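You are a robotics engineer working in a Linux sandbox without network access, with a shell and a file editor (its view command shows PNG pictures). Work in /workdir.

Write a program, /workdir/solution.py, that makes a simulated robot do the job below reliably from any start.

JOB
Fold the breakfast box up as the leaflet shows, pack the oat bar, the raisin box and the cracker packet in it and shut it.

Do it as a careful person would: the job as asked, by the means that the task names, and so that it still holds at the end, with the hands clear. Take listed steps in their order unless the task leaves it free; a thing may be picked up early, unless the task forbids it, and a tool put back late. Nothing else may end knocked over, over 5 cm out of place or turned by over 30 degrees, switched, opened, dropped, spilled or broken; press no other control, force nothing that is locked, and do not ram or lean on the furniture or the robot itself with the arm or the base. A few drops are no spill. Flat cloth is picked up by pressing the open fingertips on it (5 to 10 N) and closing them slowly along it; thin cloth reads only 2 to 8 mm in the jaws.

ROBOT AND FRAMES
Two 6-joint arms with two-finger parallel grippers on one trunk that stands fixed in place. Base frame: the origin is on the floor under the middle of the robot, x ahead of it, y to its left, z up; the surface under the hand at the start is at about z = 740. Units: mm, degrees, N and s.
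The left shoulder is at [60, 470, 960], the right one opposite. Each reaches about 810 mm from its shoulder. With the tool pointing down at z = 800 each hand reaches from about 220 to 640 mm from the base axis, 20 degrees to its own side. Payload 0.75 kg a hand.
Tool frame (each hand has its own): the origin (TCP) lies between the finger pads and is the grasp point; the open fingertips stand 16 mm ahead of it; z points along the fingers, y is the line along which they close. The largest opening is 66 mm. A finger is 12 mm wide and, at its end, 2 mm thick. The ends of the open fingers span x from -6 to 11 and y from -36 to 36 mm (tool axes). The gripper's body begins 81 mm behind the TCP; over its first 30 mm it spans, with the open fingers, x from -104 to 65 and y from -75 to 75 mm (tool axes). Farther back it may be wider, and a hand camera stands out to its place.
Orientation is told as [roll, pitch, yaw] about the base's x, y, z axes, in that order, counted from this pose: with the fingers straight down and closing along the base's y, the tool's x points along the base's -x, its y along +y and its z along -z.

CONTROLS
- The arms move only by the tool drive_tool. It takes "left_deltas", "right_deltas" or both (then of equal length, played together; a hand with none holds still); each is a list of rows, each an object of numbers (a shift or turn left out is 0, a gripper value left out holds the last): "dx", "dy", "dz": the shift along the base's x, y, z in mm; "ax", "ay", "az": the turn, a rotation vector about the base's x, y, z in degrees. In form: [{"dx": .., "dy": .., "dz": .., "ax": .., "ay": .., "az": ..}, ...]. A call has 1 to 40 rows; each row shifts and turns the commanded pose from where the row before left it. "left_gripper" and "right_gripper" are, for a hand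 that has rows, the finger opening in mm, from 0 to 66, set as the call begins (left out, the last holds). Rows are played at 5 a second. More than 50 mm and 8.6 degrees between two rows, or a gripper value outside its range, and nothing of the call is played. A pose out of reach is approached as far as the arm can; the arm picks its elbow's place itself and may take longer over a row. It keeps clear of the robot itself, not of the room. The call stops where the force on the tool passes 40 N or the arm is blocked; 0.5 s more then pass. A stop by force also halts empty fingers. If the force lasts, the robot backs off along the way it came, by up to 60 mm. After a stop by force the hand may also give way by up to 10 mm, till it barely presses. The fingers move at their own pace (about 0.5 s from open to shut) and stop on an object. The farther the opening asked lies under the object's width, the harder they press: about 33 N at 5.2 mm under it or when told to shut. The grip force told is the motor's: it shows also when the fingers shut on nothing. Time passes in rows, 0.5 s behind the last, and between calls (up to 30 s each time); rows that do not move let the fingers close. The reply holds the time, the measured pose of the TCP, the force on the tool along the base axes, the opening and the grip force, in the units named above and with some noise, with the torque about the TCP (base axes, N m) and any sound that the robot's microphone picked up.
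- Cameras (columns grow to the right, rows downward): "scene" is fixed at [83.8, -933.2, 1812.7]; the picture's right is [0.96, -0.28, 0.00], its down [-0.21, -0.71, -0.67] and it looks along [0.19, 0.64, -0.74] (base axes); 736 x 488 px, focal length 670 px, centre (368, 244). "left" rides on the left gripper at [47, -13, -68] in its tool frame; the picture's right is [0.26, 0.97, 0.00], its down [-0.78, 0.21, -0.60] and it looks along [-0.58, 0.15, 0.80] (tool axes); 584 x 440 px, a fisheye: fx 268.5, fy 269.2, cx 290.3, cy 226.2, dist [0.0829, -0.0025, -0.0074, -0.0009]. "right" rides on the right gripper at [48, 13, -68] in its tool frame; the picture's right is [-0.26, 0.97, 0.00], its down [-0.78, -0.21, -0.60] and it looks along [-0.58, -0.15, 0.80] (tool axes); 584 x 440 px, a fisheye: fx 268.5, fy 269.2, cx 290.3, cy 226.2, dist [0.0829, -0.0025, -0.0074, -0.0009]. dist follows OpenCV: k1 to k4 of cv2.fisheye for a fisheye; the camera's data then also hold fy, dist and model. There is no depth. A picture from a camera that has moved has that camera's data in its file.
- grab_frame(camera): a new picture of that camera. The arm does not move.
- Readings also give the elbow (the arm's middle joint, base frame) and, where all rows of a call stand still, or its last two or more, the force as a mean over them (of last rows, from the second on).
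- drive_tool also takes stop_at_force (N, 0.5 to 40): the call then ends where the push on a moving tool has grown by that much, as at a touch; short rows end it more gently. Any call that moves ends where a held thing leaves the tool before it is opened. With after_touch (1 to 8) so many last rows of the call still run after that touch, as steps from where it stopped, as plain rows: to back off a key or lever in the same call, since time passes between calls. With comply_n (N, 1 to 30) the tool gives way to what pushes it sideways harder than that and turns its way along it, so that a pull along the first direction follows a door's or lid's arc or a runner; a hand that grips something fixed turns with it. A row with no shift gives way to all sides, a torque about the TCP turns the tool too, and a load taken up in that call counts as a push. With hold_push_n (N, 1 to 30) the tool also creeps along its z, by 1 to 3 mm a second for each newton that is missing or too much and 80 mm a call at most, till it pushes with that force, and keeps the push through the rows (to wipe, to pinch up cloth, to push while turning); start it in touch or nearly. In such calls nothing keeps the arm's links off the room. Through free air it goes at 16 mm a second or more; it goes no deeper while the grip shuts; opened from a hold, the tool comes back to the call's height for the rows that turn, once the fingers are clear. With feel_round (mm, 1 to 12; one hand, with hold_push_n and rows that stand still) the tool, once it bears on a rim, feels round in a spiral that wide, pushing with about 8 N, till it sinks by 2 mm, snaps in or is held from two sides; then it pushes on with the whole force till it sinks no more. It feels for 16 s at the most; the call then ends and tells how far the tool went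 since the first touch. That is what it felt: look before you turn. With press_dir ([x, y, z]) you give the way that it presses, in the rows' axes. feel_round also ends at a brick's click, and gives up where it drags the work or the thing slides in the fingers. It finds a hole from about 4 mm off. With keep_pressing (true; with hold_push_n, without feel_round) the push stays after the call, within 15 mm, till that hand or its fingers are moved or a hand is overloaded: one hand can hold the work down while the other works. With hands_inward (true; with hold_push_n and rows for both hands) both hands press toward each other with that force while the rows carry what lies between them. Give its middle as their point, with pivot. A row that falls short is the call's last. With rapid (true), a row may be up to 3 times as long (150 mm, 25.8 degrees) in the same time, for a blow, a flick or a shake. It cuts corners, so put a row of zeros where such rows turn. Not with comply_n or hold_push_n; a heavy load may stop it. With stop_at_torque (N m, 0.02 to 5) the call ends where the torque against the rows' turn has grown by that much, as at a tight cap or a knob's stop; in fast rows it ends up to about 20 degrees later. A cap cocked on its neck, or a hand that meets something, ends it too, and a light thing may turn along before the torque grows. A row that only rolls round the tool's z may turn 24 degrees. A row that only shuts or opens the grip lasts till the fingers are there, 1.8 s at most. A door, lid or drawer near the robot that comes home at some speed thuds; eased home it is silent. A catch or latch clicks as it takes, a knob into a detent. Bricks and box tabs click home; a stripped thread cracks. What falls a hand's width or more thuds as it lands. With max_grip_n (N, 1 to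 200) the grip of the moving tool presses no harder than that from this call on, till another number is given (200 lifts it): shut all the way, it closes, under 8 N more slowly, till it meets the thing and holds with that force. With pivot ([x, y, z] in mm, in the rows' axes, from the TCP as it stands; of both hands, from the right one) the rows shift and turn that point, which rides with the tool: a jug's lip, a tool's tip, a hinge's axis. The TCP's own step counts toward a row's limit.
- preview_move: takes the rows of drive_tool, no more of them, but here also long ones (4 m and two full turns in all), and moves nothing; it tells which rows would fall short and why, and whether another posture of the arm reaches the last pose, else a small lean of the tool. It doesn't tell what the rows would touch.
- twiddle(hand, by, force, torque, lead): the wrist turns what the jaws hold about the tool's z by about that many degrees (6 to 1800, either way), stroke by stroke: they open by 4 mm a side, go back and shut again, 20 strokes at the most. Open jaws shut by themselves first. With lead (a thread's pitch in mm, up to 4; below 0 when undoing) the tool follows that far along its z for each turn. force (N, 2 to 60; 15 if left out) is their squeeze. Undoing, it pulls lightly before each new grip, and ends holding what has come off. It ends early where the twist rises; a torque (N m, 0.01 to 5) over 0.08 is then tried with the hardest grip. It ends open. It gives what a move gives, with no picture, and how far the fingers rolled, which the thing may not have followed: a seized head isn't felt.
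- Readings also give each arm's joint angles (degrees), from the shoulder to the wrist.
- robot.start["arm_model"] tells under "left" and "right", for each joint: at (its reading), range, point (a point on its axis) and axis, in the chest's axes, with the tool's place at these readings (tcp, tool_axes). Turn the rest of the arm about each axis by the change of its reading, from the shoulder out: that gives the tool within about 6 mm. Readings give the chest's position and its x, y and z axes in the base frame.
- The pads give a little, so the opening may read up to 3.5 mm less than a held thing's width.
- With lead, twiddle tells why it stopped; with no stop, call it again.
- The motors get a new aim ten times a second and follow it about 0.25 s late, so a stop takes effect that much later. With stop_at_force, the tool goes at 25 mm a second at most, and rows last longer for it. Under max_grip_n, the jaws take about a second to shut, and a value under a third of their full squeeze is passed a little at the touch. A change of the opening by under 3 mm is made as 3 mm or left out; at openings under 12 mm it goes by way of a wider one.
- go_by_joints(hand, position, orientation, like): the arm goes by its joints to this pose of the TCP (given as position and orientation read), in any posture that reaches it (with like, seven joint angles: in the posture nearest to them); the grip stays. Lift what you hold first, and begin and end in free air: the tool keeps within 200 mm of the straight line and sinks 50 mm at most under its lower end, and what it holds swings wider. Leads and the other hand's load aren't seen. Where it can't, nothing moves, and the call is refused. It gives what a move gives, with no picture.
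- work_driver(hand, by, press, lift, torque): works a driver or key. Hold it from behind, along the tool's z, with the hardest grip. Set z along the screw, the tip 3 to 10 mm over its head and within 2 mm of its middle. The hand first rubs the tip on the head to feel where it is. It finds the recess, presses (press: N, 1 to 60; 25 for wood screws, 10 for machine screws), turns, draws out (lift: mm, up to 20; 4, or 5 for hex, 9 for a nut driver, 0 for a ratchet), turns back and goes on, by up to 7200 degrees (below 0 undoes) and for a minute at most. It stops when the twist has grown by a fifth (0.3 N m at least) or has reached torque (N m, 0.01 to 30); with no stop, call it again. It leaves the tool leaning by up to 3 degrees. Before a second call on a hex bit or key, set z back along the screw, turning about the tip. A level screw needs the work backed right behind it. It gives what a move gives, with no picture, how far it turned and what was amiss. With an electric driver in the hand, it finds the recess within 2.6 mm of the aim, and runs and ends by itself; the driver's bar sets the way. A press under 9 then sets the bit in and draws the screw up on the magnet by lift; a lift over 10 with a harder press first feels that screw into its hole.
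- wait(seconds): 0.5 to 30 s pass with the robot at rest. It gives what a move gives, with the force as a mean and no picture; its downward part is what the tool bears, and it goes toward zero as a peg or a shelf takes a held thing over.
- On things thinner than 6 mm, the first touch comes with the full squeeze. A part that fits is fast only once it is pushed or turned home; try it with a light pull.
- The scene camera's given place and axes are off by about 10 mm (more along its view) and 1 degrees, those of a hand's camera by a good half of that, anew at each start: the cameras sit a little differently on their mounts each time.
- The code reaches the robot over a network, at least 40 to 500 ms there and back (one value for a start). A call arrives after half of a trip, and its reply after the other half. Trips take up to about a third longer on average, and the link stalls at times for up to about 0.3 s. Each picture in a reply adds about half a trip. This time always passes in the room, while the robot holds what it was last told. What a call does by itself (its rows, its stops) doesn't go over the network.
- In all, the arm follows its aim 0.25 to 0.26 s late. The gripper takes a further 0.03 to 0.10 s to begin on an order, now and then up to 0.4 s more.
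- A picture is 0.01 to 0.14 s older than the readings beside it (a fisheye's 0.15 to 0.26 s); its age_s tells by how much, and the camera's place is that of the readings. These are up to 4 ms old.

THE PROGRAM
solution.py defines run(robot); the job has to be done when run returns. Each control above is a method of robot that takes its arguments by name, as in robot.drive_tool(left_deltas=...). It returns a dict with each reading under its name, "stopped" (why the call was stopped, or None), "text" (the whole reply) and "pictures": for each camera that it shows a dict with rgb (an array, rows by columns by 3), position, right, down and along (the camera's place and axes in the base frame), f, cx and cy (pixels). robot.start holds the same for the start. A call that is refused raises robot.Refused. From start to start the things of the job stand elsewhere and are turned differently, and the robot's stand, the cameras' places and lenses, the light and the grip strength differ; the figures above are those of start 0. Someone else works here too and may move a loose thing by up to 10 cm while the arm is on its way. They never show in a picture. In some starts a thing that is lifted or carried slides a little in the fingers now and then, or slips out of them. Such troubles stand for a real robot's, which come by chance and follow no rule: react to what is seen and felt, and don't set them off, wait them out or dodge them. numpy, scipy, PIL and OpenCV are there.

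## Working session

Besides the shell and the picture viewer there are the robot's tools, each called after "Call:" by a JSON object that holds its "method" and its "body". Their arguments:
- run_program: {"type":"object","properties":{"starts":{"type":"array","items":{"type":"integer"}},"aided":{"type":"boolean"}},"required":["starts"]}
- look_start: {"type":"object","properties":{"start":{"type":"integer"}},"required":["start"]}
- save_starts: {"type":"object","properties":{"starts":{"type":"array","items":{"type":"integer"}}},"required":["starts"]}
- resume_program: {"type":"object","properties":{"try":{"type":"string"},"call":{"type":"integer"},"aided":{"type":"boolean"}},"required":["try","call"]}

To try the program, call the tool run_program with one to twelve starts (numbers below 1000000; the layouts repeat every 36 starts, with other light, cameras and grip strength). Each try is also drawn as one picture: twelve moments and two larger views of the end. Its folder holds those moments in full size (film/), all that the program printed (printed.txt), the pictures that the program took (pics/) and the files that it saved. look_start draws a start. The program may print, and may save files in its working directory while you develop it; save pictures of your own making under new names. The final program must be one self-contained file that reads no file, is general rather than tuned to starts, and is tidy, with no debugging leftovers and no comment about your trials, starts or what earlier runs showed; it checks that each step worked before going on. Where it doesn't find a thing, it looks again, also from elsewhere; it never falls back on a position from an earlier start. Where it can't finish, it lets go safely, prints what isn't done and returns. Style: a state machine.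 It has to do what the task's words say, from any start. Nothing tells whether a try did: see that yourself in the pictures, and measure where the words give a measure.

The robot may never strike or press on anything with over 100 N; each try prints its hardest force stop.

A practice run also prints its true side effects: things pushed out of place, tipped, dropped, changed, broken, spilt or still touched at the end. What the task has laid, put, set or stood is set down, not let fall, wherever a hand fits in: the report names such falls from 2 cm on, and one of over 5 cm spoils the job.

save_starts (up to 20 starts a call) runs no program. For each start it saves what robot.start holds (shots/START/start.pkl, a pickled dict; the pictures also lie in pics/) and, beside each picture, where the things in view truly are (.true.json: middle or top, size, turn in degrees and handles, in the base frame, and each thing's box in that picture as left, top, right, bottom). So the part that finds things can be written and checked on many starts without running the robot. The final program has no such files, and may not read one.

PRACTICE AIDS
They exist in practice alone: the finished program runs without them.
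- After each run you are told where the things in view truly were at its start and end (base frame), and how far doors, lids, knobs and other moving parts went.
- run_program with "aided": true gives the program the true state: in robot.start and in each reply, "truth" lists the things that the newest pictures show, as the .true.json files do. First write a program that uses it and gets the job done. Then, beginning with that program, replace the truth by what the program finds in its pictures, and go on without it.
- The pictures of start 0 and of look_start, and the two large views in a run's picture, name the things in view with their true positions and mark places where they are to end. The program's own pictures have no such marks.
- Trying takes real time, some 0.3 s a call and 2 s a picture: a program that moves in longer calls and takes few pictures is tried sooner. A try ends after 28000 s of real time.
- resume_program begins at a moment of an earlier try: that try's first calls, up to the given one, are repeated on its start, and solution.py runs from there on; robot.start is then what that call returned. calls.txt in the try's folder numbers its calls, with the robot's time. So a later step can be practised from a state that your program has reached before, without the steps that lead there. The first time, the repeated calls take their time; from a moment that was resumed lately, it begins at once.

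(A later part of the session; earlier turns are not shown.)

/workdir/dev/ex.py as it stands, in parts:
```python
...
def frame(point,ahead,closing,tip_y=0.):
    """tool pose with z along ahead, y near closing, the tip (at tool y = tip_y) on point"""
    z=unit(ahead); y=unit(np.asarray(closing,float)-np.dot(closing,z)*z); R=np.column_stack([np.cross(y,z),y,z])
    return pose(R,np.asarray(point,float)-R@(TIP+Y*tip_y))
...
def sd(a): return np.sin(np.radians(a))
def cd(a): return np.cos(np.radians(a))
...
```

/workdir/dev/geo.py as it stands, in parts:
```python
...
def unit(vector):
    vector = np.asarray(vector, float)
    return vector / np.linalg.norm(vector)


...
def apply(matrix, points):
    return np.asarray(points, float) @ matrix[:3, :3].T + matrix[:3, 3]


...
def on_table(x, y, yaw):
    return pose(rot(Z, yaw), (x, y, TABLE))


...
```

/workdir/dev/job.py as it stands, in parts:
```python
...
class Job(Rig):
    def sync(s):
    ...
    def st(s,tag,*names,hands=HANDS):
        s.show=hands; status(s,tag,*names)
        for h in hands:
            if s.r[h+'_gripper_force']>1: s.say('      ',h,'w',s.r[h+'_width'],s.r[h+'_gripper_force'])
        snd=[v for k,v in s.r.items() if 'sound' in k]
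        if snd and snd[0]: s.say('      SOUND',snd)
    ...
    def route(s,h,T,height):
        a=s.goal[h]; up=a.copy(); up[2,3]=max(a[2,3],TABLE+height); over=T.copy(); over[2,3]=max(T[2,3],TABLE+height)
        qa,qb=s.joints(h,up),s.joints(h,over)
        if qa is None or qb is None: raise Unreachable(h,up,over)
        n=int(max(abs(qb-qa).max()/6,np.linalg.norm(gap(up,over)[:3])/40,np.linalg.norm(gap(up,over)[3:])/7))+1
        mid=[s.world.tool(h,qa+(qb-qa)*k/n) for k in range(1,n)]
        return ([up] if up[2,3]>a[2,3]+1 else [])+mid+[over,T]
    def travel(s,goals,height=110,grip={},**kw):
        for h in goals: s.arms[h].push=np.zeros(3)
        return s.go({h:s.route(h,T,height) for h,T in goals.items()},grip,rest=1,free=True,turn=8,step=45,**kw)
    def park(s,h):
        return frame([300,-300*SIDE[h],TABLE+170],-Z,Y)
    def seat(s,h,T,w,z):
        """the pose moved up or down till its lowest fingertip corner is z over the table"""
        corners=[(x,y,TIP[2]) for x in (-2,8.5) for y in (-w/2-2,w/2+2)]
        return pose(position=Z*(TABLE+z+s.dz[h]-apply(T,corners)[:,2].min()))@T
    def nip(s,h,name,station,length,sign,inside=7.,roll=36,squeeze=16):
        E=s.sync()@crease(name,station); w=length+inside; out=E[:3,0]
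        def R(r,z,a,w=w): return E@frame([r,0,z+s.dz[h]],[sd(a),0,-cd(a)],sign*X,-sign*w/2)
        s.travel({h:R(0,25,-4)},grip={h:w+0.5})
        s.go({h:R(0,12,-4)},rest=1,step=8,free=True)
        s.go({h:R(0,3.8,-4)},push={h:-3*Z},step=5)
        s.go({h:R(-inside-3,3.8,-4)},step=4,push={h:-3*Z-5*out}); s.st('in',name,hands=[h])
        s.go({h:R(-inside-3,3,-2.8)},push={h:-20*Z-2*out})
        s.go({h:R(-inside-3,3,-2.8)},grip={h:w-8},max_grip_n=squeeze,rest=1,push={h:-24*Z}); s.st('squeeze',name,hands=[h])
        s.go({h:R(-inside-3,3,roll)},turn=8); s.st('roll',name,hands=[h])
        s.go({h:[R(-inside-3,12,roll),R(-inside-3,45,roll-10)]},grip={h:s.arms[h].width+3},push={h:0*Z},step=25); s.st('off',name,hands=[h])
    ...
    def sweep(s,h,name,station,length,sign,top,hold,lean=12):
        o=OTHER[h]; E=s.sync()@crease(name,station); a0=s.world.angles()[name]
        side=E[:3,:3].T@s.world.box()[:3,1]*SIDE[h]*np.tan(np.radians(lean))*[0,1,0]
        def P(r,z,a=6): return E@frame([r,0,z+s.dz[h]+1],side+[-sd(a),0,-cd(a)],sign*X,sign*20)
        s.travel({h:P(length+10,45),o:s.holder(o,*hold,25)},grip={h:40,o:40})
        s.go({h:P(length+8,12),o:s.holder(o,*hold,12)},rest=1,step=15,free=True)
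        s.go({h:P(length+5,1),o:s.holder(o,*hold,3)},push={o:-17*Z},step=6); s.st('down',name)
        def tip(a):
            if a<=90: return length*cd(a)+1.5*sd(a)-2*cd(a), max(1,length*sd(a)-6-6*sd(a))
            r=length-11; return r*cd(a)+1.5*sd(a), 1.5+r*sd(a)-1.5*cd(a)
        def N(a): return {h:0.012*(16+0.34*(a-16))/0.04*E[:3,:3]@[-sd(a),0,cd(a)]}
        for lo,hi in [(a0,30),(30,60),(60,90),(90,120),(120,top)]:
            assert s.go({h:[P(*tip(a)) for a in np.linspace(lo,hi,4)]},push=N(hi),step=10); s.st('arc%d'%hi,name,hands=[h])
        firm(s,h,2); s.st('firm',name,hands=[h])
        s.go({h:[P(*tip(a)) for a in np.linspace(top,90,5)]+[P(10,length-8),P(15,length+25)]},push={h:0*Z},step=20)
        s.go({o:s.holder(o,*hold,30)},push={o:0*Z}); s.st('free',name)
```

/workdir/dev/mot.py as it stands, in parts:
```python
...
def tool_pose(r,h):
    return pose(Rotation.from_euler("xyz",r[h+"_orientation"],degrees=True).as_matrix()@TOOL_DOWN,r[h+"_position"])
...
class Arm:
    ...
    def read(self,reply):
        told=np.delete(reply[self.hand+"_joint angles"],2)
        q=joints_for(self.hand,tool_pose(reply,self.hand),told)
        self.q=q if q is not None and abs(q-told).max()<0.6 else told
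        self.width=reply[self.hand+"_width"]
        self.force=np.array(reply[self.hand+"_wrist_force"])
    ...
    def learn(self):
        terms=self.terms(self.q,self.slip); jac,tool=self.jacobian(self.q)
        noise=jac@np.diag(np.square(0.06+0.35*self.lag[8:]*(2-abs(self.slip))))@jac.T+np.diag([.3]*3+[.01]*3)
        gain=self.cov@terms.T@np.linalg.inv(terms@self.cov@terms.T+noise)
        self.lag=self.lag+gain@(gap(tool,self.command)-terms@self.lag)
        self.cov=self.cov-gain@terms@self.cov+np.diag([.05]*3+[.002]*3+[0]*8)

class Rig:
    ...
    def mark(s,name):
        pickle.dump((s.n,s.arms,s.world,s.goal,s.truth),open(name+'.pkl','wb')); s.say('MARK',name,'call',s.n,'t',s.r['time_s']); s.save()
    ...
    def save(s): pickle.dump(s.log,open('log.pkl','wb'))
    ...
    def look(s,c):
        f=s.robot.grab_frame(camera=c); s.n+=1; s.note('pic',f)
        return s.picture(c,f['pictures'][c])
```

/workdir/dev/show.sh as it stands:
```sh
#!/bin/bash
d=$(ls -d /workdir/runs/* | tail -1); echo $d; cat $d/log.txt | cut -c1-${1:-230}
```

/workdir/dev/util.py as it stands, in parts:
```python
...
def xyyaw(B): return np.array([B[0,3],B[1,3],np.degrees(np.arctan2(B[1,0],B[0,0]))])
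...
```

Call:
{"method": "resume_program", "body": {"try": "runs/006_start10", "call": 8, "aided": true}}

```text
start 10: the program ran to its end; ended at 95 s after 48 calls; force stops 0; side effects: none; picture: runs/015_start10/film.png
truly, at the start (base frame, mm): breakfast box middle [335.0, -22.0, 741.0], turned 175.0 degrees; oat bar middle [253.0, 392.0, 750.0], turned -6.0 degrees; breakfast box inside top [335.0, -24.0, 743.0], turned 175.0 degrees; raisin box middle [420.0, 389.0, 749.0], turned 81.0 degrees; cracker packet middle [583.0, 158.0, 750.0], turned 11.0 degrees; breakfast box right side middle [215.0, -12.0, 741.0], turned to 0.0 degrees (shut 90.0, open 0.0); breakfast box back wall middle [324.0, -148.0, 741.0], turned to -0.0 degrees (shut 90.0, open 0.0); breakfast box front wall middle [346.0, 103.0, 741.0], turned to -0.0 degrees (shut 90.0, open 0.0); breakfast box right back ear middle [204.0, -136.0, 741.0], turned to 0.0 degrees (shut 90.0, open 0.0); breakfast box right front ear middle [226.0, 115.0, 741.0], turned to -0.0 degrees (shut 90.0, open 0.0); breakfast box wall top middle [348.0, 130.0, 741.0], turned to -0.0 degrees (shut 90.0, open 0.0); breakfast box left side middle [455.0, -33.0, 741.0], turned to 0.0 degrees (shut 90.0, open 0.0); breakfast box inner wall middle [351.0, 157.0, 741.0], turned to 0.0 degrees (shut 90.0, open 0.0); breakfast box left back ear middle [444.0, -158.0, 741.0], turned to 0.0 degrees (shut 90.0, open 0.0); breakfast box left front ear middle [466.0, 94.0, 741.0], turned to -0.0 degrees (shut 90.0, open 0.0); breakfast box lid middle [313.0, -268.0, 741.0], turned to 0.0 degrees (shut 90.0, open 0.0)
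truly, at the end (base frame, mm): breakfast box middle [326.0, -28.0, 741.0], turned 174.0 degrees; oat bar middle [253.0, 392.0, 750.0], turned -6.0 degrees; breakfast box inside top [326.0, -29.0, 743.0], turned 174.0 degrees; raisin box middle [420.0, 389.0, 749.0], turned 81.0 degrees; cracker packet middle [583.0, 158.0, 750.0], turned 11.0 degrees; breakfast box left side middle [426.0, -37.0, 765.0], turned to 80.4 degrees (shut 90.0, open 0.0); breakfast box back wall middle [313.0, -153.0, 741.0], turned to 0.0 degrees (shut 90.0, open 0.0); breakfast box left back ear middle [416.0, -162.0, 765.0], turned to -6.0 degrees (shut 90.0, open 0.0); breakfast box front wall middle [338.0, 98.0, 742.0], turned to 0.1 degrees (shut 90.0, open 0.0); breakfast box left front ear middle [441.0, 89.0, 765.0], turned to -6.0 degrees (shut 90.0, open 0.0); breakfast box right side middle [206.0, -16.0, 742.0], turned to 0.1 degrees (shut 90.0, open 0.0); breakfast box wall top middle [341.0, 125.0, 742.0], turned to -0.0 degrees (shut 90.0, open 0.0); breakfast box right back ear middle [194.0, -140.0, 742.0], turned to 0.1 degrees (shut 90.0, open 0.0); breakfast box inner wall middle [344.0, 152.0, 742.0], turned to -0.0 degrees (shut 90.0, open 0.0); breakfast box right front ear middle [219.0, 111.0, 742.0], turned to 0.0 degrees (shut 90.0, open 0.0); breakfast box lid middle [302.0, -273.0, 741.0], turned to -0.0 degrees (shut 90.0, open 0.0)
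truly, parts that move: breakfast box right side turns from 90 (shut) to 0 (open) degrees: 0 at the start, 0 to 0.1 on the way, 0.1 at the end; breakfast box back wall turns from 90 (shut) to 0 (open) degrees: -0 at the start, -0 to 0.1 on the way, 0 at the end; breakfast box front wall turns from 90 (shut) to 0 (open) degrees: -0 at the start, -0 to 0.1 on the way, 0.1 at the end; breakfast box right back ear turns from 90 (shut) to 0 (open) degrees: 0 at the start, 0 to 0.1 on the way, 0.1 at the end; breakfast box right front ear turns from 90 (shut) to 0 (open) degrees: -0 at the start, -0 to -0 on the way, 0 at the end; breakfast box wall top turns from 90 (shut) to 0 (open) degrees: -0 at the start, -0 to -0 on the way, -0 at the end; breakfast box left side turns from 90 (shut) to 0 (open) degrees: 0 at the start, 0 to 143.3 on the way, 80.4 at the end; breakfast box inner wall turns from 90 (shut) to 0 (open) degrees: 0 at the start, 0 to 0 on the way, -0 at the end
```

```bash
cd /workdir; dev/show.sh 400
```

```text
/workdir/runs/015_start10
['stopped', 'text', 'time_s', 'left_position', 'left_orientation', 'left_wrist_force', 'left_ft_torque', 'left_width', 'left_gripper_force', 'left_joint angles', 'left_elbow', 'right_position', 'right_orientation', 'right_wrist_force', 'right_ft_torque', 'right_width', 'right_gripper_force', 'right_joint angles', 'right_elbow', "left joints allow a turn about the tool's z of", "right joints allow 
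in n 13 box [335.0, -22.0, 741.0] 175.0 0 side+ 0.0 r tip [116.9 -44.3   3.4] err [ 2.9 -4.3  0.2] F [14.  11.6 -1.1]
squeeze n 15 box [334.0, -22.0, 741.0] 175.0 0 side+ 0.3 r tip [116.7 -44.5   2.6] err [ 2.7 -4.4 -0.4] F [ 1.2 -0.3 16.6]
       right w 51.9 10.5
roll n 16 box [333.0, -22.0, 741.0] 175.0 0 side+ 41.8 r tip [110.  -44.1  19. ] err [ 1.4 -4.  -1.4] F [ 6.8  9.1 14.4]
       right w 49.6 6.1
off n 17 box [327.0, -26.0, 741.0] 175.0 0 side+ 15.6 r tip [111.4 -39.4  59. ] err [-0.   0.6  0.6] F [-0.1  0.4 -4.5]
down n 21 box [327.0, -26.0, 741.0] 175.0 0 side+ 13.8 l tip [-37.4  -6.3   6.1] err [-2.3  3.5 -0.7] F [-4.9 10.5 26.1] r tip [131.  -30.9   6.3] err [ 1.1 -0.5  1. ] F [3.7 2.9 4.3]
arc30 n 22 box [327.0, -27.0, 741.0] 175.0 0 side+ 24.9 r tip [121.2 -30.7  22.9] err [ 3.7 -0.4  3.4] F [12.3 12.2 -7.4]
       right w 40.8 1.4
arc60 n 23 box [327.0, -28.0, 741.0] 174.0 0 side+ 48.6 r tip [108.2 -33.5  39.5] err [ 7.1 -3.2  4.6] F [16.1 12.5 -4.1]
       right w 41.9 3.1
arc90 n 24 box [326.0, -29.0, 741.0] 174.0 0 side+ 86.4 r tip [ 79.5 -33.8  43.8] err [ 1.6 -3.5  3.1] F [13.4  8.8  0.3]
       right w 41.5 2.5
arc120 n 25 box [326.0, -29.0, 741.0] 174.0 0 side+ 134.7 r tip [ 50.5 -33.8  33.2] err [-8.4 -3.2 -5.7] F [12.7 11.5 -1. ]
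       right w 41.5 2.6
arc145 n 26 box [326.0, -29.0, 741.0] 174.0 0 side+ 140.5 r tip [ 47.6 -33.5  30. ] err [ 0.8 -3.1  1.6] F [10.7  8.6 11.4]
       right w 41.5 2.0
firm n 28 box [326.0, -29.0, 741.0] 174.0 0 side+ 143.3 r tip [ 46.5 -33.6  28.7] err [-0.3 -3.2  0.3] F [ 7.1  1.2 10.9]
       right w 41.4 2.3
free n 30 box [326.0, -28.0, 741.0] 174.0 0 side+ 80.4 l tip [-38.7  -7.8  28.2] err [-3.5  1.9 -5.6] F [-0.6 -1.  -5.1] r tip [ 92.7 -27.3  81.4] err [0.9 3.1 3.8] F [ 7.5  9.  -3.4]
MARK side1 call 32 t 55.3
STOP stopped in row 12 (left hand): the arm was blocked (arm near the robot's body); the commanded pose is now the measured one
in n 37 box [326.0, -28.0, 741.0] 174.0 0 side- 0.1 l tip [-107.1   36.2   81.1] err [ 6.9 -3.6 78. ] F [-4.4  7.3  0.9]
squeeze n 39 box [326.0, -28.0, 741.0] 174.0 0 side- 0.1 l tip [-115.8   45.2   64.1] err [-1.4  5.  61.1] F [-0.1  2.   1.8]
roll n 40 box [326.0, -28.0, 741.0] 174.0 0 side- 0.1 l tip [-106.6   44.6   76.5] err [ 2.2  4.4 56. ] F [-7.3  8.9  1.8]
off n 41 box [326.0, -28.0, 741.0] 174.0 0 side- 0.1 l tip [-108.5   29.2  141.8] err [  2.9 -10.3  83.4] F [  8.5 -12.1  -1.1]
down n 45 box [326.0, -27.0, 741.0] 174.0 0 side- 0.1 l tip [-129.7    4.1   93.3] err [-0.  -5.7 87.9] F [ 0.  -0.3  4.7] r tip [34.  -8.8  7. ] err [-0.8  1.2 -0. ] F [-1.4 -1.  10.3]
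arc30 n 46 box [326.0, -27.0, 741.0] 174.0 0 side- 0.1 l tip [-114.2   -1.8  113.2] err [  2.9 -11.4  93.7] F [ 0.8 -0.7 -5.4]
arc60 n 47 box [326.0, -27.0, 741.0] 174.0 0 side- 0.1 l tip [-90.3  -0.3 131. ] err [10.3 -9.9 95.9] F [-0.5  0.6 -4.2]
arc90 n 48 box [326.0, -27.0, 741.0] 174.0 0 side- 0.1 l tip [-63.7   8.7 129.1] err [13.8 -1.1 88.4] F [-5.4  8.3  0.4]
arc120 n 49 box [326.0, -27.0, 741.0] 174.0 0 side- 0.1 l tip [-47.3  14.9 117.7] err [11.6  4.8 78.8] F [-5.   8.  -0.1]
arc145 n 50 box [326.0, -27.0, 741.0] 174.0 0 side- 0.1 l tip [-42.9  19.2  98.1] err [ 3.9  8.7 69.6] F [-5.4  6.5  1.5]
firm n 52 box [326.0, -27.0, 741.0] 174.0 0 side- 0.1 l tip [-50.   10.2  98.6] err [-3.1  0.1 70.2] F [-4.9  8.   0.4]
free n 54 box [326.0, -28.0, 741.0] 174.0 0 side- 0.1 l tip [-93.9   3.2 164.7] err [-2.5 -6.7 87.1] F [ 0.6 -0.  -4.9] r tip [36.6 -4.7 44.2] err [ 1.5  5.1 10.1] F [ 3.5  5.2 -5.6]
MARK side2 call 56 t 93.6
```

```bash
cd /workdir; cat > solution.py <<'EOF'
import sys; sys.path.insert(0,'/workdir/dev')
from job import *
def run(robot):
    g=Job(robot); first=True
    for h in HANDS:
        T0=tool_pose(robot.start,h)
        for y in [-150,0,150] if h=='right' else [0]:
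          for tag,ahead,cl in [('y=+Y',-Z,Y),('y=+X',-Z,X),('y=-X',-Z,-X),('y=X lean15',[-sd(15),0,-cd(15)],X*-SIDE[h])]:
            pts=[frame([330,y,TABLE+150],ahead,cl)]+[frame([x,y,TABLE+5],ahead,cl) for x in range(330,149,-10)]
            a=T0; rows=[]
            for T in pts: rows.append(dict(zip(KEYS,map(float,gap(a,T))))); a=T
            r=robot.preview_move(**{h+'_deltas':rows})
            g.say(h,y,tag,r['text'][:700] if first else r['text'][:330]); first=False
EOF
```

```text
(no output)
```

Call:
{"method": "run_program", "body": {"starts": [10], "aided": true}}

```text
start 10: the program ran to its end; ended at 5 s after 16 calls; force stops 0; side effects: none; picture: runs/016_start10/film.png
truly, at the start (base frame, mm): breakfast box middle [335.0, -22.0, 741.0], turned 175.0 degrees; oat bar middle [253.0, 392.0, 750.0], turned -6.0 degrees; breakfast box inside top [335.0, -24.0, 743.0], turned 175.0 degrees; raisin box middle [420.0, 389.0, 749.0], turned 81.0 degrees; cracker packet middle [583.0, 158.0, 750.0], turned 11.0 degrees; breakfast box right side middle [215.0, -12.0, 741.0], turned to 0.0 degrees (shut 90.0, open 0.0); breakfast box back wall middle [324.0, -148.0, 741.0], turned to -0.0 degrees (shut 90.0, open 0.0); breakfast box front wall middle [346.0, 103.0, 741.0], turned to -0.0 degrees (shut 90.0, open 0.0); breakfast box right back ear middle [204.0, -136.0, 741.0], turned to 0.0 degrees (shut 90.0, open 0.0); breakfast box right front ear middle [226.0, 115.0, 741.0], turned to -0.0 degrees (shut 90.0, open 0.0); breakfast box wall top middle [348.0, 130.0, 741.0], turned to -0.0 degrees (shut 90.0, open 0.0); breakfast box left side middle [455.0, -33.0, 741.0], turned to 0.0 degrees (shut 90.0, open 0.0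); breakfast box inner wall middle [351.0, 157.0, 741.0], turned to 0.0 degrees (shut 90.0, open 0.0); breakfast box left back ear middle [444.0, -158.0, 741.0], turned to 0.0 degrees (shut 90.0, open 0.0); breakfast box left front ear middle [466.0, 94.0, 741.0], turned to -0.0 degrees (shut 90.0, open 0.0); breakfast box lid middle [313.0, -268.0, 741.0], turned to 0.0 degrees (shut 90.0, open 0.0)
truly, at the end (base frame, mm): breakfast box middle [335.0, -22.0, 741.0], turned 175.0 degrees; oat bar middle [253.0, 392.0, 750.0], turned -6.0 degrees; breakfast box inside top [335.0, -24.0, 743.0], turned 175.0 degrees; raisin box middle [420.0, 389.0, 749.0], turned 81.0 degrees; cracker packet middle [583.0, 158.0, 750.0], turned 11.0 degrees; breakfast box right side middle [215.0, -12.0, 741.0], turned to 0.0 degrees (shut 90.0, open 0.0); breakfast box back wall middle [324.0, -148.0, 741.0], turned to -0.0 degrees (shut 90.0, open 0.0); breakfast box front wall middle [346.0, 103.0, 741.0], turned to -0.0 degrees (shut 90.0, open 0.0); breakfast box right back ear middle [204.0, -136.0, 741.0], turned to 0.0 degrees (shut 90.0, open 0.0); breakfast box right front ear middle [226.0, 115.0, 741.0], turned to -0.0 degrees (shut 90.0, open 0.0); breakfast box wall top middle [348.0, 130.0, 741.0], turned to -0.0 degrees (shut 90.0, open 0.0); breakfast box left side middle [455.0, -33.0, 741.0], turned to 0.0 degrees (shut 90.0, open 0.0); breakfast box inner wall middle [351.0, 157.0, 741.0], turned to 0.0 degrees (shut 90.0, open 0.0); breakfast box left back ear middle [444.0, -158.0, 741.0], turned to 0.0 degrees (shut 90.0, open 0.0); breakfast box left front ear middle [466.0, 94.0, 741.0], turned to -0.0 degrees (shut 90.0, open 0.0); breakfast box lid middle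 [313.0, -268.0, 741.0], turned to 0.0 degrees (shut 90.0, open 0.0)
truly, parts that move: breakfast box right side turns from 90 (shut) to 0 (open) degrees: 0 at the start, 0 to 0 on the way, 0 at the end; breakfast box back wall turns from 90 (shut) to 0 (open) degrees: -0 at the start, -0 to -0 on the way, -0 at the end; breakfast box front wall turns from 90 (shut) to 0 (open) degrees: -0 at the start, -0 to -0 on the way, -0 at the end; breakfast box right back ear turns from 90 (shut) to 0 (open) degrees: 0 at the start, 0 to 0 on the way, 0 at the end; breakfast box right front ear turns from 90 (shut) to 0 (open) degrees: -0 at the start, -0 to -0 on the way, -0 at the end; breakfast box wall top turns from 90 (shut) to 0 (open) degrees: -0 at the start, -0 to -0 on the way, -0 at the end; breakfast box left side turns from 90 (shut) to 0 (open) degrees: 0 at the start, 0 to 0 on the way, 0 at the end; breakfast box inner wall turns from 90 (shut) to 0 (open) degrees: 0 at the start, 0 to 0 on the way, 0 at the end
```

```bash
cd /workdir; dev/show.sh 800
```

```text
/workdir/runs/016_start10
left 0 y=+Y left hand would fall short: row 1, 2, 3, 4, 5, 6, 7, 8, 9, 10, 11, 12, 13, 14, 15, 16, 17, 18, 19, 20 (row 1: the arm would meet the other arm; short by 46.0 mm and 0.0 degrees; no clear posture reaches the last pose from here)
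left 0 y=+X left hand would fall short: row 1, 2, 3, 4, 5, 6, 7, 8, 9, 10, 11, 12, 13, 14, 15, 16, 17, 18, 19, 20 (row 1: the arm would meet the other arm; short by 47.0 mm and 10.0 degrees; no clear posture reaches the last pose from here)
left 0 y=-X left hand would fall short: row 1, 2, 3, 4, 5, 6, 7, 8, 9, 10, 11, 12, 13, 14, 15, 16, 17, 18, 19, 20 (row 1: the arm would meet the other arm; short by 48.0 mm and 10.0 degrees; no clear posture reaches the last pose from here)
left 0 y=X lean15 left hand would fall short: row 1, 2, 3, 4, 5, 6, 7, 8, 9, 10, 11, 12, 13, 14, 15, 16, 17, 18, 19, 20 (row 1: the arm would meet the other arm; short by 54.0 mm and 11.0 degrees; no clear posture reaches the last pose from here)
right -150 y=+Y right hand would fall short: row 16, 17, 18, 19, 20 (row 16: the arm would meet the robot's body; short by 13.0 mm and 0.0 degrees; no clear posture reaches the last pose from here)
right -150 y=+X right hand would fall short: row 12, 13, 14, 15, 16, 17, 18, 19, 20 (row 12: the arm would meet the robot's body; short by 8.0 mm and 0.0 degrees; no clear posture reaches the last pose from here)
right -150 y=-X right hand would fall short: row 12, 13, 14, 15, 16, 17, 18, 19, 20 (row 12: the arm would meet the robot's body; short by 6.0 mm and 0.0 degrees; no clear posture reaches the last pose from here)
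right -150 y=X lean15 right hand would fall short: row 14, 15, 16, 17, 18, 19, 20 (row 14: the arm would meet the robot's body; short by 9.0 mm and 0.0 degrees; no clear posture reaches the last pose from here)
right 0 y=+Y right hand would fall short: row 16, 17, 18, 19, 20 (row 16: the arm would meet the robot's body; short by 12.0 mm and 0.0 degrees; no clear posture reaches the last pose from here)
right 0 y=+X right hand would fall short: row 12, 13, 14, 15, 16, 17, 18, 19, 20 (row 12: the arm would meet the robot's body; short by 8.0 mm and 0.0 degrees; no clear posture reaches the last pose from here)
right 0 y=-X right hand would fall short: row 12, 13, 14, 15, 16, 17, 18, 19, 20 (row 12: the arm would meet the robot's body; short by 6.0 mm and 0.0 degrees; no clear posture reaches the last pose from here)
right 0 y=X lean15 right hand would fall short: row 14, 15, 16, 17, 18, 19, 20 (row 14: the arm would meet the robot's body; short by 9.0 mm and 0.0 degrees; no clear posture reaches the last pose from here)
right 150 y=+Y right hand would fall short: row 1, 2, 3, 4, 5, 6, 7, 8, 9, 10, 11, 12, 13, 14, 15, 16, 17, 18, 19, 20 (row 1: the arm is stretched; short by 101.0 mm and 1.0 degrees; no clear posture reaches the last pose from here)
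right 150 y=+X right hand would fall short: row 1, 2, 3, 4, 5, 6, 7, 8, 9, 10, 11, 12, 13, 14, 15, 16, 17, 18, 19, 20 (row 1: the arm is stretched; short by 98.0 mm and 50.0 degrees; no clear posture reaches the last pose from here)
right 150 y=-X right hand would fall short: row 1, 2, 3, 4, 5, 6, 7, 8, 9, 10, 11, 12, 13, 14, 15, 16, 17, 18, 19, 20 (row 1: the arm is stretched; short by 104.0 mm and 51.0 degrees; no clear posture reaches the last pose from here)
right 150 y=X lean15 right hand would fall short: row 1, 2, 3, 4, 5, 6, 7, 8, 9, 10, 11, 12, 13, 14, 15, 16, 17, 18, 19, 20 (row 1: the arm is stretched; short by 106.0 mm and 52.0 degrees; no clear posture reaches the last pose from here)
```

```bash
cd /workdir; cat >> dev/job.py <<'EOF'
    def drag(s,x,y,yaw,spots={'left':(0,125),'right':(0,-230)}):
        B=s.sync(); a=xyyaw(B); b=np.array([x,y,yaw])
        def P(h,c,z): return s.seat(h,frame(apply(on_table(*c),np.r_[spots[h],0]),[0,SIDE[h]*(0.4 if h=='left' else 0),-1],Y),0,z)
        s.travel({h:P(h,a,25) for h in spots},grip={h:0 for h in spots})
        s.go({h:P(h,a,12) for h in spots},rest=1,step=10,free=True)
        s.go({h:P(h,a,3) for h in spots},push={h:-8*Z for h in spots},step=6); s.st('press')
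        n=int(max(np.linalg.norm(b[:2]-a[:2])/15,abs(b[2]-a[2])/3))+1
        way={h:unit(P(h,b,3)[:3,3]-P(h,a,3)[:3,3]) for h in spots}
        s.go({h:[P(h,a+(b-a)*k/n,3) for k in range(1,n+1)] for h in spots},push={h:-8*Z+3*way[h] for h in spots}); s.st('dragged')
        s.go({h:P(h,b,30) for h in spots},push={h:0*Z for h in spots}); s.st('up')
EOF
sed -i 's/def P(r,z,a=6): return E@frame(\[r,0,z+s.dz\[h\]+1\]/def P(r,z,a=3): return E@frame([r,0,z+s.dz[h]+1]/' dev/job.py
cat > solution.py <<'EOF'
import sys; sys.path.insert(0,'/workdir/dev')
from job import *
def run(robot):
    g=Job(robot,'/workdir/runs/006_start10/near.pkl'); g.dz={'left':1.3,'right':1.3}
    g.say([(k,v) for k,v in g.r.items() if 'turn' in k or 'sound' in k])
    try:
        g.drag(392,-55,0)
        g.travel({'left':g.park('left')})
        g.nip('right','side+',-80,48.3,-1)
        g.look('right')
        g.sweep('right','side+',-75,48.3,-1,149,(-35,-55),lean=15)
        g.look('right'); g.look('left'); g.mark('side1')
        g.travel({'left':g.park('left')})
        g.nip('right','side-',-40,48.3,1)
        g.look('right')
        g.sweep('right','side-',-40,48.3,1,149,(35,-20))
        g.look('right'); g.look('left'); g.mark('side2')
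    except (Unreachable,AssertionError) as e: g.say('FAIL',repr(e))
    g.save()
EOF
python3 - <<'EOF'
s=open('/workdir/dev/job.py').read()
s=s.replace("sign*X,sign*20)","sign*X,sign*30)").replace("grip={h:40,o:40}","grip={h:60,o:40}")
open('/workdir/dev/job.py','w').write(s)
EOF
```

```text
(no output)
```

```bash
cd /workdir; sed -i 's/def P(r,z,a=3): return/def P(r,z,a=5): return/' dev/job.py
```

```text
(no output)
```

Call:
{"method": "resume_program", "body": {"try": "runs/006_start10", "call": 8, "aided": true}}

```text
start 10: the program ran to its end; ended at 101 s after 53 calls; force stops 1, the hardest at 40 N; side effects: none; picture: runs/017_start10/film.png
truly, at the start (base frame, mm): breakfast box middle [335.0, -22.0, 741.0], turned 175.0 degrees; oat bar middle [253.0, 392.0, 750.0], turned -6.0 degrees; breakfast box inside top [335.0, -24.0, 743.0], turned 175.0 degrees; raisin box middle [420.0, 389.0, 749.0], turned 81.0 degrees; cracker packet middle [583.0, 158.0, 750.0], turned 11.0 degrees; breakfast box right side middle [215.0, -12.0, 741.0], turned to 0.0 degrees (shut 90.0, open 0.0); breakfast box back wall middle [324.0, -148.0, 741.0], turned to -0.0 degrees (shut 90.0, open 0.0); breakfast box front wall middle [346.0, 103.0, 741.0], turned to -0.0 degrees (shut 90.0, open 0.0); breakfast box right back ear middle [204.0, -136.0, 741.0], turned to 0.0 degrees (shut 90.0, open 0.0); breakfast box right front ear middle [226.0, 115.0, 741.0], turned to -0.0 degrees (shut 90.0, open 0.0); breakfast box wall top middle [348.0, 130.0, 741.0], turned to -0.0 degrees (shut 90.0, open 0.0); breakfast box left side middle [455.0, -33.0, 741.0], turned to 0.0 degrees (shut 90.0, open 0.0); breakfast box inner wall middle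 [351.0, 157.0, 741.0], turned to 0.0 degrees (shut 90.0, open 0.0); breakfast box left back ear middle [444.0, -158.0, 741.0], turned to 0.0 degrees (shut 90.0, open 0.0); breakfast box left front ear middle [466.0, 94.0, 741.0], turned to -0.0 degrees (shut 90.0, open 0.0); breakfast box lid middle [313.0, -268.0, 741.0], turned to 0.0 degrees (shut 90.0, open 0.0)
truly, at the end (base frame, mm): breakfast box middle [342.0, -31.0, 741.0], turned 175.0 degrees; oat bar middle [253.0, 392.0, 750.0], turned -6.0 degrees; breakfast box inside top [342.0, -32.0, 743.0], turned 175.0 degrees; raisin box middle [420.0, 389.0, 749.0], turned 81.0 degrees; cracker packet middle [583.0, 158.0, 750.0], turned 11.0 degrees; breakfast box left side middle [462.0, -42.0, 745.0], turned to 8.9 degrees (shut 90.0, open 0.0); breakfast box back wall middle [330.0, -156.0, 741.0], turned to 0.0 degrees (shut 90.0, open 0.0); breakfast box left back ear middle [450.0, -167.0, 745.0], turned to 0.1 degrees (shut 90.0, open 0.0); breakfast box front wall middle [354.0, 95.0, 742.0], turned to 0.1 degrees (shut 90.0, open 0.0); breakfast box right side middle [222.0, -19.0, 742.0], turned to 0.1 degrees (shut 90.0, open 0.0); breakfast box left front ear middle [474.0, 85.0, 745.0], turned to 0.1 degrees (shut 90.0, open 0.0); breakfast box right back ear middle [211.0, -144.0, 742.0], turned to 0.1 degrees (shut 90.0, open 0.0); breakfast box wall top middle [357.0, 122.0, 742.0], turned to 0.5 degrees (shut 90.0, open 0.0); breakfast box inner wall middle [360.0, 149.0, 742.0], turned to -0.0 degrees (shut 90.0, open 0.0); breakfast box right front ear middle [235.0, 108.0, 742.0], turned to 0.2 degrees (shut 90.0, open 0.0); breakfast box lid middle [319.0, -276.0, 741.0], turned to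 -0.0 degrees (shut 90.0, open 0.0)
truly, parts that move: breakfast box right side turns from 90 (shut) to 0 (open) degrees: 0 at the start, 0 to 0.1 on the way, 0.1 at the end; breakfast box back wall turns from 90 (shut) to 0 (open) degrees: -0 at the start, -0 to 0.3 on the way, 0 at the end; breakfast box front wall turns from 90 (shut) to 0 (open) degrees: -0 at the start, -0 to 0.2 on the way, 0.1 at the end; breakfast box right back ear turns from 90 (shut) to 0 (open) degrees: 0 at the start, 0 to 0.1 on the way, 0.1 at the end; breakfast box right front ear turns from 90 (shut) to 0 (open) degrees: -0 at the start, -0 to 0.2 on the way, 0.2 at the end; breakfast box wall top turns from 90 (shut) to 0 (open) degrees: -0 at the start, -0 to 0.6 on the way, 0.5 at the end; breakfast box left side turns from 90 (shut) to 0 (open) degrees: 0 at the start, 0 to 8.9 on the way, 8.9 at the end; breakfast box inner wall turns from 90 (shut) to 0 (open) degrees: 0 at the start, 0 to 0 on the way, -0 at the end
```

```bash
cd /workdir; dev/show.sh 300
```

```text
/workdir/runs/017_start10
[("left joints allow a turn about the tool's z of", [200.0, -150.0]), ("right joints allow a turn about the tool's z of", [50.0, -290.0])]
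press n 11 box [335.0, -22.0, 741.0] 175.0 0 l tip [ -1.6 128.9   4. ] err [-1.5  3.8 -1. ] F [-6.1  6.9 15.8] r tip [  -3.4 -233.6    3.3] err [-3.3 -3.4 -1. ] F [-0.7 -1.3 20.7]
       left w 0.0 15.9
       right w 0.0 16.8
STOP stopped in row 3 (right hand): the force on the tool passed its limit at 40 N (the readings are from after the stop); the commanded pose is now the measured one
dragged n 12 box [347.0, -28.0, 741.0] 175.0 0 l tip [ 12.8 120.6   4.3] err [0. 0. 0.] F [ 7.  -5.5 -0.8] r tip [  12.1 -235.4    3.8] err [0. 0. 0.] F [4.2 2.8 1.1]
       left w 0.0 16.2
up n 13 box [347.0, -28.0, 742.0] 175.0 0 l tip [43.4 95.7 35.8] err [-5.1 -1.3  3.7] F [-6.6  4.7  3.1] r tip [  74.9 -255.1   30.4] err [-5.   1.4 -0.9] F [-3.6 -2.4 -1.8]
       left w 0.0 15.9
in n 18 box [346.0, -28.0, 742.0] 175.0 0 side+ 0.0 r tip [114.9 -82.6   3.4] err [ 1.  -2.6  0.2] F [13.4 10.4 -1.5]
       right w 56.4 1.4
squeeze n 20 box [345.0, -28.0, 741.0] 175.0 0 side+ 0.5 r tip [115.2 -83.6   2.5] err [ 1.1 -3.6 -0.4] F [-0.4 -1.7 14.7]
       right w 52.2 10.4
roll n 21 box [345.0, -28.0, 741.0] 175.0 0 side+ 6.4 r tip [106.8 -84.2  17.5] err [-1.7 -4.1 -2.8] F [ 4.   6.4 12.6]
off n 22 box [341.0, -31.0, 742.0] 174.0 0 side+ 6.4 r tip [112.4 -80.8  60.2] err [ 1.  -0.8  1.7] F [ 0.5  0.  -4.8]
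down n 26 box [341.0, -31.0, 741.0] 174.0 0 side+ 6.4 l tip [-37.2 -52.9   5.8] err [-2.1  2.  -1. ] F [-5.5  8.5 22. ] r tip [121.8 -77.1   6.2] err [ 1.9 -1.4  0.5] F [2.6 1.2 3.6]
arc30 n 27 box [341.0, -31.0, 741.0] 174.0 0 side+ 8.9 r tip [107.4 -72.   24.1] err [-0.1  3.6  4.2] F [ 9.6  8.2 -5.9]
arc60 n 28 box [341.0, -31.0, 741.0] 174.0 0 side+ 8.9 r tip [ 82.3 -71.3  37.3] err [-8.5  4.4  1.9] F [ 9.3  8.8 -4.7]
arc90 n 29 box [341.0, -31.0, 741.0] 174.0 0 side+ 8.9 r tip [ 51.6 -73.9  36.9] err [-16.    2.   -4.2] F [ 8.8  7.9 -4.3]
arc120 n 30 box [341.0, -31.0, 741.0] 174.0 0 side+ 8.9 r tip [ 26.4 -78.4  27.9] err [-22.1  -2.2 -11.5] F [ 6.   7.9 -3.7]
arc149 n 31 box [341.0, -31.0, 741.0] 174.0 0 side+ 8.9 r tip [ 15.5 -85.2   9.2] err [-19.1  -8.8 -17.6] F [1.4 0.9 3.9]
firm n 33 box [341.0, -31.0, 741.0] 174.0 0 side+ 8.9 r tip [ 31.  -79.4  16.3] err [ -4.2  -3.5 -10.5] F [-0.1  0.5 -4.7]
free n 35 box [343.0, -32.0, 741.0] 174.0 0 side+ 8.9 l tip [-35.4 -53.2  29.4] err [-0.4  1.7 -4.4] F [ 3.7 -6.5 -5.2] r tip [ 85.7 -76.7  80.8] err [ 4.  -1.   2.7] F [-0.5  0.3 -4.3]
MARK side1 call 37 t 61.6
in n 42 box [343.0, -32.0, 741.0] 174.0 0 side- 0.1 r tip [-106.4  -39.1   81.8] err [ 7.6  0.7 78.7] F [-2.3 -7.3  1.3]
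squeeze n 44 box [343.0, -32.0, 741.0] 174.0 0 side- 0.1 r tip [-115.1  -49.4   65.8] err [-0.7 -9.  62.8] F [-0.3  1.9  3. ]
roll n 45 box [343.0, -32.0, 741.0] 174.0 0 side- 0.1 r tip [-105.7  -49.2   81.5] err [ 2.8 -8.8 61.1] F [-5.9 -8.7  1.9]
off n 46 box [343.0, -32.0, 741.0] 174.0 0 side- 0.1 r tip [-110.1  -37.9  136.2] err [ 1.2  1.9 77.8] F [ 5.4  9.3 -2.3]
down n 50 box [343.0, -32.0, 741.0] 174.0 0 side- 0.1 l tip [ 33.9 -17.8   6.1] err [-1.   2.1 -0.8] F [ 1.3 -1.3  9.2] r tip [-123.4  -41.4   86.1] err [-3.6 -1.1 80.3] F [1.1 2.3 4.1]
arc30 n 51 box [343.0, -32.0, 741.0] 174.0 0 side- 0.1 r tip [-106.7  -39.    98.6] err [ 0.7  1.1 78.7] F [-0.2  1.5 -5.3]
arc60 n 52 box [343.0, -32.0, 741.0] 174.0 0 side- 0.1 r tip [-86.2 -41.8 113.4] err [ 4.7 -1.6 77.9] F [-0.7 -0.2 -5.9]
arc90 n 53 box [343.0, -32.0, 741.0] 174.0 0 side- 0.1 r tip [-59.  -46.6 120.4] err [ 8.8 -6.5 79.3] F [-3.5 -7.5  0.6]
arc120 n 54 box [343.0, -32.0, 741.0] 174.0 0 side- 0.1 r tip [-41.9 -51.3 112.8] err [  7.1 -10.9  73.4] F [-4.3 -7.5 -0.5]
arc149 n 55 box [343.0, -32.0, 741.0] 174.0 0 side- 0.1 r tip [-39.5 -56.5  93.1] err [ -4.  -15.6  66.3] F [-5.1 -7.8  3. ]
firm n 57 box [343.0, -32.0, 741.0] 174.0 0 side- 0.1 r tip [-40.4 -46.6  95.6] err [-4.9 -6.1 68.8] F [-2.4 -7.   1.3]
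free n 59 box [342.0, -31.0, 741.0] 175.0 0 side- 0.1 l tip [ 37.1 -23.   43.9] err [ 2.  -2.8  9.9] F [ 0.8 -1.1 -5.8] r tip [-88.6 -49.4 146.4] err [-7.  -8.8 68.3] F [ 0.9  0.2 -5.4]
MARK side2 call 61 t 99.7
```

```bash
cd /workdir; python3 - <<'EOF'
s=open('dev/job.py').read()
a=s.index('    def drag(')
s=s[:a]+'''    def doubt(s,h,z=15):
        s.arms[h].cov[2,2]+=z*z
    def drag(s,x,y,yaw,spots={'left':(0,125),'right':(0,-230)}):
        B=s.sync(); a=xyyaw(B); b=np.array([x,y,yaw])
        def P(h,c,z): return s.seat(h,frame(apply(on_table(*c),np.r_[spots[h],0]),[0,SIDE[h]*(0.4 if h=='left' else 0),-1],Y),10,z)
        s.travel({h:P(h,a,25) for h in spots},grip={h:10 for h in spots})
        s.go({h:P(h,a,10) for h in spots},rest=1,step=10,free=True)
        kw=dict(hold_push_n=4,press_dir=[0,0,-1])
        s.go({h:P(h,a,5) for h in spots},rest=3,**kw); s.st('press'); s.say(s.r['text'][:300])
        n=int(max(np.linalg.norm(b[:2]-a[:2])/8,abs(b[2]-a[2])/2))+1
        for part in (range(1,n//2+1),range(n//2+1,n+1)):
            s.go({h:[P(h,a+(b-a)*k/n,5) for k in part] for h in spots},**kw); s.st('dragged')
        s.go({h:P(h,b,40) for h in spots}); s.st('up')
        for h in spots: s.doubt(h); s.arms[h].learn()
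        s.go({h:P(h,b,60) for h in spots},rest=1,free=True); s.st('up')
'''
s=s.replace('''        s.go({h:R(-inside-3,3,roll)},turn=8); s.st('roll',name,hands=[h])''','''        assert s.go({h:R(-inside-3,3,roll)},turn=8); s.st('roll',name,hands=[h])''')
s=s.replace("return s.go({h:s.route(h,T,height)","assert s.go({h:s.route(h,T,height)")
open('dev/job.py','w').write(s)
s=open('solution.py').read()
s=s.replace("g.nip('right','side+',-80,48.3,-1)","g.mark('dragged'); g.nip('right','side+',-80,48.3,-1); g.nip('right','side+',-80,48.3,-1,roll=42)")
s=s.replace("g.nip('right','side-',-40,48.3,1)","g.nip('right','side-',-40,48.3,1); g.nip('right','side-',-40,48.3,1,roll=42)")
open('solution.py','w').write(s)
EOF
```

```text
(no output)
```

Call:
{"method": "resume_program", "body": {"try": "runs/006_start10", "call": 8, "aided": true}}

```text
start 10: the program ran to its end; ended at 129 s after 71 calls; force stops 0; side effects: none; picture: runs/018_start10/film.png
truly, at the start (base frame, mm): breakfast box middle [335.0, -22.0, 741.0], turned 175.0 degrees; oat bar middle [253.0, 392.0, 750.0], turned -6.0 degrees; breakfast box inside top [335.0, -24.0, 743.0], turned 175.0 degrees; raisin box middle [420.0, 389.0, 749.0], turned 81.0 degrees; cracker packet middle [583.0, 158.0, 750.0], turned 11.0 degrees; breakfast box right side middle [215.0, -12.0, 741.0], turned to 0.0 degrees (shut 90.0, open 0.0); breakfast box back wall middle [324.0, -148.0, 741.0], turned to -0.0 degrees (shut 90.0, open 0.0); breakfast box front wall middle [346.0, 103.0, 741.0], turned to -0.0 degrees (shut 90.0, open 0.0); breakfast box right back ear middle [204.0, -136.0, 741.0], turned to 0.0 degrees (shut 90.0, open 0.0); breakfast box right front ear middle [226.0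, 115.0, 741.0], turned to -0.0 degrees (shut 90.0, open 0.0); breakfast box wall top middle [348.0, 130.0, 741.0], turned to -0.0 degrees (shut 90.0, open 0.0); breakfast box left side middle [455.0, -33.0, 741.0], turned to 0.0 degrees (shut 90.0, open 0.0); breakfast box inner wall middle [351.0, 157.0, 741.0], turned to 0.0 degrees (shut 90.0, open 0.0); breakfast box left back ear middle [444.0, -158.0, 741.0], turned to 0.0 degrees (shut 90.0, open 0.0); breakfast box left front ear middle [466.0, 94.0, 741.0], turned to -0.0 degrees (shut 90.0, open 0.0); breakfast box lid middle [313.0, -268.0, 741.0], turned to 0.0 degrees (shut 90.0, open 0.0)
truly, at the end (base frame, mm): breakfast box middle [356.0, -47.0, 741.0], turned 175.0 degrees; oat bar middle [253.0, 392.0, 750.0], turned -6.0 degrees; breakfast box inside top [356.0, -48.0, 743.0], turned 175.0 degrees; raisin box middle [420.0, 389.0, 749.0], turned 81.0 degrees; cracker packet middle [583.0, 158.0, 750.0], turned 11.0 degrees; breakfast box left side middle [456.0, -56.0, 765.0], turned to 80.8 degrees (shut 90.0, open 0.0); breakfast box back wall middle [345.0, -172.0, 742.0], turned to 0.0 degrees (shut 90.0, open 0.0); breakfast box left back ear middle [452.0, -180.0, 764.0], turned to -16.7 degrees (shut 90.0, open 0.0); breakfast box front wall middle [368.0, 79.0, 742.0], turned to 0.0 degrees (shut 90.0, open 0.0); breakfast box right side middle [236.0, -35.0, 742.0], turned to 0.1 degrees (shut 90.0, open 0.0); breakfast box wall top middle [370.0, 106.0, 742.0], turned to 0.1 degrees (shut 90.0, open 0.0); breakfast box right back ear middle [225.0, -160.0, 742.0], turned to 0.1 degrees (shut 90.0, open 0.0); breakfast box inner wall middle [373.0, 133.0, 742.0], turned to 0.0 degrees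 (shut 90.0, open 0.0); breakfast box right front ear middle [248.0, 92.0, 742.0], turned to 0.1 degrees (shut 90.0, open 0.0); breakfast box lid middle [333.0, -292.0, 742.0], turned to -0.0 degrees (shut 90.0, open 0.0); breakfast box left lid wing middle [443.0, -305.0, 742.0], turned to 0.1 degrees (shut 90.0, open 0.0)
truly, parts that move: breakfast box right side turns from 90 (shut) to 0 (open) degrees: 0 at the start, 0 to 0.1 on the way, 0.1 at the end; breakfast box back wall turns from 90 (shut) to 0 (open) degrees: -0 at the start, -0 to 0.2 on the way, 0 at the end; breakfast box front wall turns from 90 (shut) to 0 (open) degrees: -0 at the start, -0 to 0.1 on the way, 0 at the end; breakfast box right back ear turns from 90 (shut) to 0 (open) degrees: 0 at the start, 0 to 0.1 on the way, 0.1 at the end; breakfast box right front ear turns from 90 (shut) to 0 (open) degrees: -0 at the start, -0 to 0.1 on the way, 0.1 at the end; breakfast box wall top turns from 90 (shut) to 0 (open) degrees: -0 at the start, -0 to 0.1 on the way, 0.1 at the end; breakfast box left side turns from 90 (shut) to 0 (open) degrees: 0 at the start, 0 to 148.5 on the way, 80.8 at the end; breakfast box inner wall turns from 90 (shut) to 0 (open) degrees: 0 at the start, 0 to 0 on the way, 0 at the end
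```

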